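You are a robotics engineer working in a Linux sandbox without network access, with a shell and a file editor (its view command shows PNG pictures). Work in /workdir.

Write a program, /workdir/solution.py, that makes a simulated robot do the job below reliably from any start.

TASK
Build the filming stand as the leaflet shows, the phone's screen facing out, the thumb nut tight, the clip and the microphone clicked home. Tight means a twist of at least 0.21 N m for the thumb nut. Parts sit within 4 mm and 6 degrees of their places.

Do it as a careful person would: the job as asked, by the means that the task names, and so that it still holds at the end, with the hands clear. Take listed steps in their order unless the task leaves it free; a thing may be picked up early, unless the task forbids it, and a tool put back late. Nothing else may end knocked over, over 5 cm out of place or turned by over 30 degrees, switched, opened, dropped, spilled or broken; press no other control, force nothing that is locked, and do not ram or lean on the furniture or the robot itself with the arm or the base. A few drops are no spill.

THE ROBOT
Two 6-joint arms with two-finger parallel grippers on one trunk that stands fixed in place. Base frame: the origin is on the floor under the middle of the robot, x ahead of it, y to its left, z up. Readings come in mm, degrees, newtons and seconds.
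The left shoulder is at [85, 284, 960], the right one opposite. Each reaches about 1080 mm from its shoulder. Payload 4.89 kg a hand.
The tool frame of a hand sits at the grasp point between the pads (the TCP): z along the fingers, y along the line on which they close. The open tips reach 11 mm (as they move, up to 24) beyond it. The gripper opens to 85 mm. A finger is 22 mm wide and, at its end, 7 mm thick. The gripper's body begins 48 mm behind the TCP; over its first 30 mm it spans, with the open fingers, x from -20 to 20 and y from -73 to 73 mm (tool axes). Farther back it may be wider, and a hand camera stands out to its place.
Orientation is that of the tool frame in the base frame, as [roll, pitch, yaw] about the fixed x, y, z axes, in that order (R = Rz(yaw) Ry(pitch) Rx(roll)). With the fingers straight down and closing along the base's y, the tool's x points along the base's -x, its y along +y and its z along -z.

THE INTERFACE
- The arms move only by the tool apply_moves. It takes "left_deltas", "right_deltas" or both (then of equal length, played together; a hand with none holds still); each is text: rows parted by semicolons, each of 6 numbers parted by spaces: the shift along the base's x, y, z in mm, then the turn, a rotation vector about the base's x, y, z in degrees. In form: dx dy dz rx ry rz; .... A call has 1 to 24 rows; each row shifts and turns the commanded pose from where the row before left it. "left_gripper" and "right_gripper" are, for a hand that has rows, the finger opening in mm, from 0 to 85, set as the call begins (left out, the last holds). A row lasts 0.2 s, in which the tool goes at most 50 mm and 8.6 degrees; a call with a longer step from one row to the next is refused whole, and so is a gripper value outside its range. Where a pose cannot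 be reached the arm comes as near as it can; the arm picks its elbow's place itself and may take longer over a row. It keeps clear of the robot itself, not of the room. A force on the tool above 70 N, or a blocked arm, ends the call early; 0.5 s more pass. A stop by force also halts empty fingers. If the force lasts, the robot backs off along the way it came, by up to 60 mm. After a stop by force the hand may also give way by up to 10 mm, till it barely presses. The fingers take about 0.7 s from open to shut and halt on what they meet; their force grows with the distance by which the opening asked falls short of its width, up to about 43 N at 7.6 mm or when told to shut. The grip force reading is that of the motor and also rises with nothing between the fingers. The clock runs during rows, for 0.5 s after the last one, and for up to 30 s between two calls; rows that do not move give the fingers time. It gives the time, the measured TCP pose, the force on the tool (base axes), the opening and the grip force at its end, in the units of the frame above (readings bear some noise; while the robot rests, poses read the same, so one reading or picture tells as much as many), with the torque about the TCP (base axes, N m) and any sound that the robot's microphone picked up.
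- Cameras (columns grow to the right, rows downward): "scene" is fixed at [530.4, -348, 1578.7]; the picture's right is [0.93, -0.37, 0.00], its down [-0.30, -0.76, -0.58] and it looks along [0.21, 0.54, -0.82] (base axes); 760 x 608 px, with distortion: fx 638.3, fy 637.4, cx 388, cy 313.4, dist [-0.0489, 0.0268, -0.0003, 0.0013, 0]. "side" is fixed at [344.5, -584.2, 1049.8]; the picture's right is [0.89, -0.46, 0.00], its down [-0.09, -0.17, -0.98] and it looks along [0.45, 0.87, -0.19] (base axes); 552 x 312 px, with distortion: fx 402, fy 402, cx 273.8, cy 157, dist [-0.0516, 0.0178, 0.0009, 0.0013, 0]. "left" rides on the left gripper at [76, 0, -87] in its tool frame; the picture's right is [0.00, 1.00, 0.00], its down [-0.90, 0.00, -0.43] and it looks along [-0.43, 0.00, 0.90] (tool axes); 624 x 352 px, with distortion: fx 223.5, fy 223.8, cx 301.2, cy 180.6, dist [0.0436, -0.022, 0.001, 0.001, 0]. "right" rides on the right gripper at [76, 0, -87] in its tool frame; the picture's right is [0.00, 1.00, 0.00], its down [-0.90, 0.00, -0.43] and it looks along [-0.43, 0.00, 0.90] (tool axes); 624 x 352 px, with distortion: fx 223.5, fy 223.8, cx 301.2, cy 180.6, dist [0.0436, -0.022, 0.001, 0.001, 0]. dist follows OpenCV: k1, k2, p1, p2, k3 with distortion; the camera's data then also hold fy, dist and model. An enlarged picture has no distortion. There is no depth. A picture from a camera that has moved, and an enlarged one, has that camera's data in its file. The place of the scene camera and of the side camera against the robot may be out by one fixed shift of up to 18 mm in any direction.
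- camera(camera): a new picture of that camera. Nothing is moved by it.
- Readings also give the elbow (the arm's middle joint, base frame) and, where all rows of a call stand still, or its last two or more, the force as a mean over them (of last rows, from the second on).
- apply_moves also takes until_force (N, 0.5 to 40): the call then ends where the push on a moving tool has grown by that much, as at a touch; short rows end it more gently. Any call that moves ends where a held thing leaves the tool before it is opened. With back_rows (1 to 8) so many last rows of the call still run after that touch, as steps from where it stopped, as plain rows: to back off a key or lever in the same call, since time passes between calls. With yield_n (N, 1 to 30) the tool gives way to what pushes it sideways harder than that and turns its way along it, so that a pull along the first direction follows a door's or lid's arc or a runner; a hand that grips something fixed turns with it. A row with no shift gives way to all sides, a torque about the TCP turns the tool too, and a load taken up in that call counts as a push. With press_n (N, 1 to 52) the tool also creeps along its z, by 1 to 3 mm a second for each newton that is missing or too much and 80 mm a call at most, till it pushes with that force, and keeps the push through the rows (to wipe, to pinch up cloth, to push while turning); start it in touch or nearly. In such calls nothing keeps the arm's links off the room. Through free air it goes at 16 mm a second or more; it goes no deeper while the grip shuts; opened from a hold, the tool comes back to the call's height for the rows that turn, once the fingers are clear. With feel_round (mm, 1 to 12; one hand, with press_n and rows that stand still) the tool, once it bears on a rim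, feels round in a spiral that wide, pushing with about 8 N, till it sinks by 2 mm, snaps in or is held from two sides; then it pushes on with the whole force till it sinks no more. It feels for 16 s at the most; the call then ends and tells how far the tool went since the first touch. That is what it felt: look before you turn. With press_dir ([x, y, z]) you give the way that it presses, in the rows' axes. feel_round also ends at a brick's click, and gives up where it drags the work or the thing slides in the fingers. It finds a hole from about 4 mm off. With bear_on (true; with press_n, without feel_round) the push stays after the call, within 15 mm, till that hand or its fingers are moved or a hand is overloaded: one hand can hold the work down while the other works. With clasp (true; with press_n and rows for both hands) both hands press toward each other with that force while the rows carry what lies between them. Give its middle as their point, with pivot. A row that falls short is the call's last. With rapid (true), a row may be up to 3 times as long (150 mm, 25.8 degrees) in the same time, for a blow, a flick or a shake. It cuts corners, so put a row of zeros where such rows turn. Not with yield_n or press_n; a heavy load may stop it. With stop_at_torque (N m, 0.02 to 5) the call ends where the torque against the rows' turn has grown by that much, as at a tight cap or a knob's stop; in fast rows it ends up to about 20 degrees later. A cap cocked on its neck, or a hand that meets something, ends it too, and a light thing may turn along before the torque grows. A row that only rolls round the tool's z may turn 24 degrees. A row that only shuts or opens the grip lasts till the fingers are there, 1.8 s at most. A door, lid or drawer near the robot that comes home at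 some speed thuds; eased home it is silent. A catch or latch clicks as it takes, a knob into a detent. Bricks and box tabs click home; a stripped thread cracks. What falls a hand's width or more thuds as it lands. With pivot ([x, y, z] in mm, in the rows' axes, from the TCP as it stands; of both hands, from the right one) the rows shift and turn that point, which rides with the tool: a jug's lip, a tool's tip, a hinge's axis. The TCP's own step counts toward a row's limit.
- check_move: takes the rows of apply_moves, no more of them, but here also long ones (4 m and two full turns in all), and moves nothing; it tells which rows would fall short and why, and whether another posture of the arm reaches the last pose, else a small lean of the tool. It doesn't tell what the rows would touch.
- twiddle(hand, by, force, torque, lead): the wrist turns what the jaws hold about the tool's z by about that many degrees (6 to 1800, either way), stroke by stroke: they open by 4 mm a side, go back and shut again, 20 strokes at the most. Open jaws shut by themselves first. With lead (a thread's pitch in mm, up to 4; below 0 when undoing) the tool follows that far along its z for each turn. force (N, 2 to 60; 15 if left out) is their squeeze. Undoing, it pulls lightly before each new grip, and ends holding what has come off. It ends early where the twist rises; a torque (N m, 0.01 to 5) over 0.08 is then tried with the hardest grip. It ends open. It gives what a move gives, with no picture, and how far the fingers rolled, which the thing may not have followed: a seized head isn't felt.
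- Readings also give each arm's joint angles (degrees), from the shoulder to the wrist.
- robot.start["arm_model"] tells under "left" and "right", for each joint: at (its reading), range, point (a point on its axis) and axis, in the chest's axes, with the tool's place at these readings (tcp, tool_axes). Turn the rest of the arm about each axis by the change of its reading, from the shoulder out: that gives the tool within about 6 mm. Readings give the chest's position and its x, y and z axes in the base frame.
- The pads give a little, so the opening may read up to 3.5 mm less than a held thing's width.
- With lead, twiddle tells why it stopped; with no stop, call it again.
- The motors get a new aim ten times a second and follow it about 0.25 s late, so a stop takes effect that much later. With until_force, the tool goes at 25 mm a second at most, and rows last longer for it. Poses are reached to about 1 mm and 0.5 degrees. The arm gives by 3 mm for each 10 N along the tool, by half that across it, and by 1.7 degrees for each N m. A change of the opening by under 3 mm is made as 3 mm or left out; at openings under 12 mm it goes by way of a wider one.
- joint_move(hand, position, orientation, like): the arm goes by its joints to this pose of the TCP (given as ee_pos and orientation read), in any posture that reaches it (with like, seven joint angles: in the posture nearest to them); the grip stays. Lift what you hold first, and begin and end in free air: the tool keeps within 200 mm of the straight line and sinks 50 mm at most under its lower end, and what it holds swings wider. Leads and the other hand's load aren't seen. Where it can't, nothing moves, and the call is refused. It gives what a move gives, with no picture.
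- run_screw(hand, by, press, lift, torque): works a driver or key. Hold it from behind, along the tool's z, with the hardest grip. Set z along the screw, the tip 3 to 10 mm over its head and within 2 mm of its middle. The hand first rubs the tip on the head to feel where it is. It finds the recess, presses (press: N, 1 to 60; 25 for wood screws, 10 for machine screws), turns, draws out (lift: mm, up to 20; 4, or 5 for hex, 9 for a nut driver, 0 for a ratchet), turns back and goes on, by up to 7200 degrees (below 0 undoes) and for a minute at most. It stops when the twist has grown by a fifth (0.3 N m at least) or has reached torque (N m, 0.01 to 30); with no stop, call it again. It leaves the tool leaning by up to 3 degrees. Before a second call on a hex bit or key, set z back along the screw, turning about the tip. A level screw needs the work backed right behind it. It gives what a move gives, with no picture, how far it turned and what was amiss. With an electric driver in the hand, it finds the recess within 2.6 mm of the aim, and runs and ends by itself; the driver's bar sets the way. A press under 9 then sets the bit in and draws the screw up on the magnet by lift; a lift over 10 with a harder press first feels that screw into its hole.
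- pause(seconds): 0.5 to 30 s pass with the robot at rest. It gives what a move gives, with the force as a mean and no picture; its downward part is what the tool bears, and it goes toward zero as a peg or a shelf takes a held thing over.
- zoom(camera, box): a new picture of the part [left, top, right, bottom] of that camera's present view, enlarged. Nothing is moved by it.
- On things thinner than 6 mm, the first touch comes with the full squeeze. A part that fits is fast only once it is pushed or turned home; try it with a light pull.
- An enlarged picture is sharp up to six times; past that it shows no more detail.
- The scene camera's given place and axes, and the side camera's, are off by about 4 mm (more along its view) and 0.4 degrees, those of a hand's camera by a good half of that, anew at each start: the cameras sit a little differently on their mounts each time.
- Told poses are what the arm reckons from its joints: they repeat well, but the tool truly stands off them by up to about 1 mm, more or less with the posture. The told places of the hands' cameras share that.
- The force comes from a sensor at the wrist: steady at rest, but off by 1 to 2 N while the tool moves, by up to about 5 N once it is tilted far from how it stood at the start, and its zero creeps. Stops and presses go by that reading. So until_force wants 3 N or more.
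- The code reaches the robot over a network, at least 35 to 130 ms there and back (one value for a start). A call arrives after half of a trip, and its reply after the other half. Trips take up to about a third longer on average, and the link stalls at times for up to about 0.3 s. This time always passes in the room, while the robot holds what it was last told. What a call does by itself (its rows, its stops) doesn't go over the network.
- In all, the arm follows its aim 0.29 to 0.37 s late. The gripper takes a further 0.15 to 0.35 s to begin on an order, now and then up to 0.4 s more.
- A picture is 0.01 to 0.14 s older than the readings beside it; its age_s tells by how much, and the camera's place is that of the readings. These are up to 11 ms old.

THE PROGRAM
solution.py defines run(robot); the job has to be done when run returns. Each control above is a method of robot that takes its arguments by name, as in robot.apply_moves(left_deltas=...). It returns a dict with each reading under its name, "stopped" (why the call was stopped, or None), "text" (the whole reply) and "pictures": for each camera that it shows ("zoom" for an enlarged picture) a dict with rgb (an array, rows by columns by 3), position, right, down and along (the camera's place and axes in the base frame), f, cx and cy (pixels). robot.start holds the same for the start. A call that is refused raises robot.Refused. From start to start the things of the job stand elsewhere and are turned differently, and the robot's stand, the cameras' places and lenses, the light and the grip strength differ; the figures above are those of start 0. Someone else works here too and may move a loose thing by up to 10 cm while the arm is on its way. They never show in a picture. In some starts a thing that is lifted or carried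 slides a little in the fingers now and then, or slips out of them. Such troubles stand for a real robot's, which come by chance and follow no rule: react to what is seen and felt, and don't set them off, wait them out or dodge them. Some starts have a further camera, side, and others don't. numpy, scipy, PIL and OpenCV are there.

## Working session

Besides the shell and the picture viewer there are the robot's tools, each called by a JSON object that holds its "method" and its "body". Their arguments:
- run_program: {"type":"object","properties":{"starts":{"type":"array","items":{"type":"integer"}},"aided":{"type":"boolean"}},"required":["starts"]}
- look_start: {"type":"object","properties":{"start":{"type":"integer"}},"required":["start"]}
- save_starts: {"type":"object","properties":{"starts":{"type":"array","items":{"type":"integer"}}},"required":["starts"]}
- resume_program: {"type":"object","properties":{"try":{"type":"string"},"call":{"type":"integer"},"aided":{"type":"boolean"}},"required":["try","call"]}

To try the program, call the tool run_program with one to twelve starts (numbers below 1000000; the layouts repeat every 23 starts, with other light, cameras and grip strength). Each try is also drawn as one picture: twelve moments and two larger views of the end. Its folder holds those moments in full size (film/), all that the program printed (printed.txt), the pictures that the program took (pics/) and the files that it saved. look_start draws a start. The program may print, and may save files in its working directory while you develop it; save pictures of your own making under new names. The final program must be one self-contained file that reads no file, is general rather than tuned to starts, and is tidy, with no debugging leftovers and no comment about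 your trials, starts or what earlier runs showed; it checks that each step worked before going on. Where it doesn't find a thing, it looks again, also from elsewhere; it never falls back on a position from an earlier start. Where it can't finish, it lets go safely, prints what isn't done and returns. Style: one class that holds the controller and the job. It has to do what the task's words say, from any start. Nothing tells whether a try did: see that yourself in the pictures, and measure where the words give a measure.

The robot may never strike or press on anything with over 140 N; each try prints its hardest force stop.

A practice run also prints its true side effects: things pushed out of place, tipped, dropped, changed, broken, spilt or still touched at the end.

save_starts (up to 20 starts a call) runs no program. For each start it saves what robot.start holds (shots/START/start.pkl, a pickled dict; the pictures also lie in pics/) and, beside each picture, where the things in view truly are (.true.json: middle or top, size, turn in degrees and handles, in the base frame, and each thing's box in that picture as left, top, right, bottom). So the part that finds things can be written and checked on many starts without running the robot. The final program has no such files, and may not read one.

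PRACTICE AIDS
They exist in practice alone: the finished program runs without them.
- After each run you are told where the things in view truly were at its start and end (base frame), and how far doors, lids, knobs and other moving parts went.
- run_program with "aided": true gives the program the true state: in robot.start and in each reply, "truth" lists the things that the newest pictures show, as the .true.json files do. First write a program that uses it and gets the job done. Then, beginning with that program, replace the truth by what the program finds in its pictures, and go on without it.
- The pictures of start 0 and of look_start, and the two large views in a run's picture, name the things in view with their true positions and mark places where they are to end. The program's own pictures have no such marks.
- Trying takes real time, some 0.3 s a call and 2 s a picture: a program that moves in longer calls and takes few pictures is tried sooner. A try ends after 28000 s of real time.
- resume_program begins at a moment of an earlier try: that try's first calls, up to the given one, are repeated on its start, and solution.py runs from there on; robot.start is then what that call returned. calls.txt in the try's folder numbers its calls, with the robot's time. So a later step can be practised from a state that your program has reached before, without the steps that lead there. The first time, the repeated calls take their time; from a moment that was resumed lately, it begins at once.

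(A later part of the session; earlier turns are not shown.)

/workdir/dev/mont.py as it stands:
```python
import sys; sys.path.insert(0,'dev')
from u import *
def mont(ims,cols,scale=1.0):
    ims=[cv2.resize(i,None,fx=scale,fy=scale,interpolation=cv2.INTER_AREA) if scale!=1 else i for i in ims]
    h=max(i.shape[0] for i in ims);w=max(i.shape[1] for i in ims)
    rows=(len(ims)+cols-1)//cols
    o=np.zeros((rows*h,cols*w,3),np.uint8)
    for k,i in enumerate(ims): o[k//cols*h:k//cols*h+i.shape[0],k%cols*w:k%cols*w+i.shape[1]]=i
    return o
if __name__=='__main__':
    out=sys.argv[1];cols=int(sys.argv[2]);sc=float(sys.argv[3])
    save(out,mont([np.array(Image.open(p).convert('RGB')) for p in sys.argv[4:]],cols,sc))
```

```bash
cd /workdir; cat src/e_arm.py; cat dev/vis.py dev/fake.py
```

```text
# ---------------------------------------------------------------- the arms
# The right arm is described; the left one is its mirror image.

HANDS = ('left', 'right')
OTHER = {'left': 'right', 'right': 'left'}
SIDE = {'left': np.diag([1.0, -1, 1, 1]), 'right': np.eye(4)}
ARM_FOOT = np.array([60.0, -420, 960])
JOINT_RANGE = np.array([[-150, -60, 10, -55, 22, -168], [150, 100, 157, 262, 158, 168]])
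FLANGE = frame([[-1, 0, 0], [0, 0, 1], [0, 1, 0]], (0, 0, 0))
DOWN = turn('y', 180)
HAND_CAMERA = frame(np.c_[(0, 1, 0), (-0.9026, 0, -0.4305), (-0.4305, 0, 0.9026)], (76, 0, -87))


def link_frames(joints):
    """Frames of the right arm's upper arm, forearm, two wrist links and tool."""
    q = np.moveaxis(np.asarray(joints, float), -1, 0)
    upper = shift(*ARM_FOOT) @ turn('z', q[0]) @ turn('y', q[1])
    fore = upper @ shift(z=425) @ turn('y', q[2])
    wrist = fore @ shift(0, 134, 392) @ turn('y', -q[3])
    neck = wrist @ shift(100) @ turn('x', -q[4]) @ FLANGE
    return upper, fore, wrist, neck, neck @ turn('z', q[5]) @ shift(z=242)


def tool_pose(hand, joints):
    return SIDE[hand] @ link_frames(joints)[-1] @ SIDE[hand]


def joints_for(hand, poses):
    """Joint angles of the elbow-up posture; NaN where a pose is out of the arm's range."""
    poses = SIDE[hand] @ poses @ SIDE[hand]
    wrist = poses[..., :3, 3] - 242 * poses[..., :3, 2] - ARM_FOOT
    radius = np.hypot(wrist[..., 0], wrist[..., 1])
    pan = np.degrees(np.arctan2(wrist[..., 1], wrist[..., 0]) - np.arcsin(134 / radius.clip(135)))
    local = turn('z', -pan) @ poses
    yaw = np.degrees(np.arccos(local[..., 1, 2].clip(-1, 1)))
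    pitch = np.degrees(np.arctan2(-local[..., 0, 2], -local[..., 2, 2]))
    roll = heading(inverse(turn('y', pitch) @ turn('x', -yaw) @ FLANGE) @ local)
    out = np.sqrt((radius ** 2 - 134 ** 2).clip(0)) - 100 * np.cos(np.radians(pitch))
    up = wrist[..., 2] + 100 * np.sin(np.radians(pitch))
    bend = np.arccos(((out ** 2 + up ** 2 - 425 ** 2 - 392 ** 2) / (2 * 425 * 392)).clip(-1, 1))
    lift = np.degrees(np.arctan2(out, up) - np.arctan2(392 * np.sin(bend), 425 + 392 * np.cos(bend)))
    joints = np.stack([pan, lift, np.degrees(bend), lift + np.degrees(bend) - pitch, yaw, roll], -1)
    valid = ((joints > JOINT_RANGE[0]) & (joints < JOINT_RANGE[1])).all(-1) & (radius > 200)
    return np.where(valid[..., None], joints, np.nan)


def beads(start, end, radius, count):
    """Rows of (x, y, z, radius): balls along a line."""
    return np.c_[np.linspace(start, end, count), np.full(count, radius)]


LINK_BALLS = (
    np.vstack([beads((0, 0, 0), (0, 160, 0), 66, 3), beads((0, 138, 70), (0, 138, 360), 52, 6),
               beads((0, 160, 425), (0, -5, 425), 66, 4)]),
    np.vstack([beads((0, 7, 70), (0, 7, 340), 46, 6), beads((0, -24, 392), (0, 70, 392), 45, 4)]),
    beads((-28, 0, 0), (50, 0, 0), 45, 3),
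    beads((0, 0, -26), (0, 0, 130), 42, 7))


def tip_reach(width):
    """How far the fingertips reach beyond the tool's origin at an opening."""
    return 24.2 - 57.3 + np.sqrt(57.3 ** 2 - (width / 2 - 5.5) ** 2)


def hand_balls(width):
    """Balls that fill the fingers, their links and the camera, in the tool's frame."""
    y, tip = width / 2, tip_reach(width)
    knuckle = (55 + 7 * width / 85, -63 - 24 * width / 85)
    finger = [beads((-7.6, y + 3.5, tip - 3.5), (7.6, y + 3.5, tip - 3.5), 3.5, 4),
              beads((-6, y + 10, tip - 10), (6, y + 10, tip - 10), 4, 3)]
    for x in (-1, 1):
        finger += [beads((7.6 * x, y + 3.5, tip - 11), (7.6 * x, y + 3.5, tip - 34), 3.5, 4),
                   beads((4 * x, y + 7.5, tip - 19), (4 * x, y + 7.5, tip - 31), 7, 2),
                   beads((6 * x, y + 15, tip - 46), (6 * x, y + 25, tip - 50), 8, 2),
                   beads((4 * x, y + 27, tip - 60), (4 * x, *knuckle), 9, 3),
                   beads((12 * x, y + 7.7, tip - 44), (12 * x, 13, -77), 7.5, 5)]
    finger = np.vstack(finger)
    return np.vstack([finger, finger * [1, -1, 1, 1], beads((0, -24, -76), (0, 24, -76), 21, 2),
                      beads((0, -10, -64), (0, 10, -64), 17, 2), beads((14, -13, -57), (14, 13, -57), 7, 3),
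                      beads((-42, -7, -95), (-42, 7, -95), 20, 2),
                      [[52, 0, -110, 12], [80, 0, -96, 24]]])


def arm_balls(hand, joints, tool_balls):
    """Centres (per posture) and radii of the balls of a whole arm, the tool's coming last."""
    groups = (*LINK_BALLS, tool_balls * [1, SIDE[hand][1, 1], 1, 1])
    centres = [place(link, balls[:, :3]) for link, balls in zip(link_frames(joints), groups)]
    return np.concatenate(centres, -2) * np.diag(SIDE[hand])[:3], np.vstack(groups)[:, 3]
import sys; sys.path.insert(0,'/workdir/dev')
import glob, pickle, time, numpy as np, cv2
from u import save, truth, SHORT
from mont import mont
np.set_printoptions(precision=2,suppress=True,linewidth=170)
for _f in sorted(glob.glob('/workdir/src/[a-z]_*.py')):
    exec(compile(open(_f).read(),_f,'exec'))
def told(z): return frame(np.c_[z['right'],z['down'],z['along']],z['position'])
def toolof(z,h=None):
    h=h or z['cam'];r=z['read']
    return frame(Rotation.from_euler('xyz',r[h+'_orientation'],degrees=True).as_matrix(),r[h+'_ee_pos'])
def tpose(t,n=None):
    if n=='mic' and t['tilt']>45: return shift(*t['centre'])@turn('z',t['yaw'])@turn('y',95)@shift(0,0,-42)
    return shift(*t['centre'][:2],t['foot_top_z'][0])@turn('z',t['yaw'])
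def draw(view,name,pose,up=1,im=None,col=(0,255,0),gain=1.0,crop=False,err=np.eye(4)):
    shape=SHAPES[name];pose=view.camera@inverse(view.camera@err)@pose
    if im is None: im=cv2.resize((255*(view.rgb/255.)**gain).astype(np.uint8),None,fx=up,fy=up,interpolation=cv2.INTER_CUBIC)
    i=visible(shape,place(inverse(pose),view.camera[:3,3]))
    P=place(pose,shape.point[i]);keep=unblocked(P,view.camera[:3,3],without(view.things,name))&in_sight(view,P)
    uv=(project(view,P[keep])[0]+0.5)*up-0.5
    for u in uv.clip(-1e4,1e4): cv2.circle(im,tuple((u*16).astype(int)),11,col,-1,cv2.LINE_AA,4)
    if crop and len(uv):
        a=(uv.min(0)-15).clip(0).astype(int);b=(uv.max(0)+15).astype(int);im=im[a[1]:b[1],a[0]:b[0]]
    return im
def pack(ims,W=1900):
    rows=[[]];w=0
    for i in ims:
        if w+i.shape[1]>W and rows[-1]: rows.append([]);w=0
        rows[-1].append(i);w+=i.shape[1]
    H=sum(max(i.shape[0] for i in r) for r in rows);o=np.zeros((H,max(sum(i.shape[1] for i in r) for r in rows),3),np.uint8);y=0
    for r in rows:
        x=0
        for i in r: o[y:y+i.shape[0],x:x+i.shape[1]]=i;x+=i.shape[1]
        y+=max(i.shape[0] for i in r)
    return o
def slim(v): return dict(source=v.source,rgb=v.rgb,camera=v.camera,f=v.f,centre=v.centre,cover=v.cover.clip(0,6e4).astype(np.uint16),things=v.things)
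def fat(d):
    v=make_view(d['source'],dict(rgb=d['rgb'],f=d['f'],cx=d['centre'][0],cy=d['centre'][1]),d['camera'],np.zeros((0,3)),np.zeros(0),d['things']);v.cover=d['cover'].astype(np.float32);return v
def survey_data(s):
    d=pickle.load(open(sorted(glob.glob(f'/workdir/runs/*_start{s}/survey.pkl'))[-1],'rb'))
    for v in d['views']:
        c=v['cover'];c[:22]=0;c[-12:]=0;c[:,:14]=0;c[:,-32:]=0
    return [fat(v) for v in d['views']],d['table'],d['truth']
from vis import *
class Fake:
    """kinematic stand-in"""
    def __init__(s,n): s.start=pickle.load(open(f'/workdir/shots/{n}/start.pkl','rb'));s.r=dict(s.start);s.n=0
    def zoom(s,camera,box):
        p=s.start['pictures'][camera];K=np.array([[p['f'],0,p['cx']],[0,p['fy'],p['cy']],[0,0,1]]);H,W=p['rgb'].shape[:2];k=W/(box[2]-box[0])
        K2=np.array([[p['f']*k,0,(p['cx']-box[0])*k],[0,p['f']*k,(p['cy']-box[1])*k],[0,0,1]])
        return {'pictures':{'zoom':dict(rgb=cv2.undistort(p['rgb'],K,np.array(p['dist']),None,K2),f=K2[0,0],cx=K2[0,2],cy=K2[1,2])}}
    def apply_moves(s,**a):
        for h in HANDS:
            if h+'_deltas' in a:
                T=toolof({'read':s.r},h)
                for row in a[h+'_deltas'].split(';'):
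                    d=np.array(row.split(),float);assert np.linalg.norm(d[:3])<50 and np.linalg.norm(d[3:])<8.6;T=apply_step(T,d);s.r['time']+=.2
                s.r[h+'_ee_pos']=T[:3,3];s.r[h+'_orientation']=Rotation.from_matrix(T[:3,:3]).as_euler('xyz',degrees=True);s.r[h+'_joint angles']=np.insert(joints_for(h,T),2,0)
                if h+'_gripper' in a: s.r[h+'_width']=a[h+'_gripper']
        s.r['time']+=.5;return dict(s.r)
if __name__=='__main__':
    for n in range(12):
        t=time.time();b=StandBuilder(Fake(n));V=b.survey();print(n,len(V),round(b.reading['time']),round(time.time()-t,1),[place(inverse(b.table),v.camera[:3,3]).round().astype(int).tolist() for v in V[3:]],b.joints('left').round(),b.joints('right').round())
```

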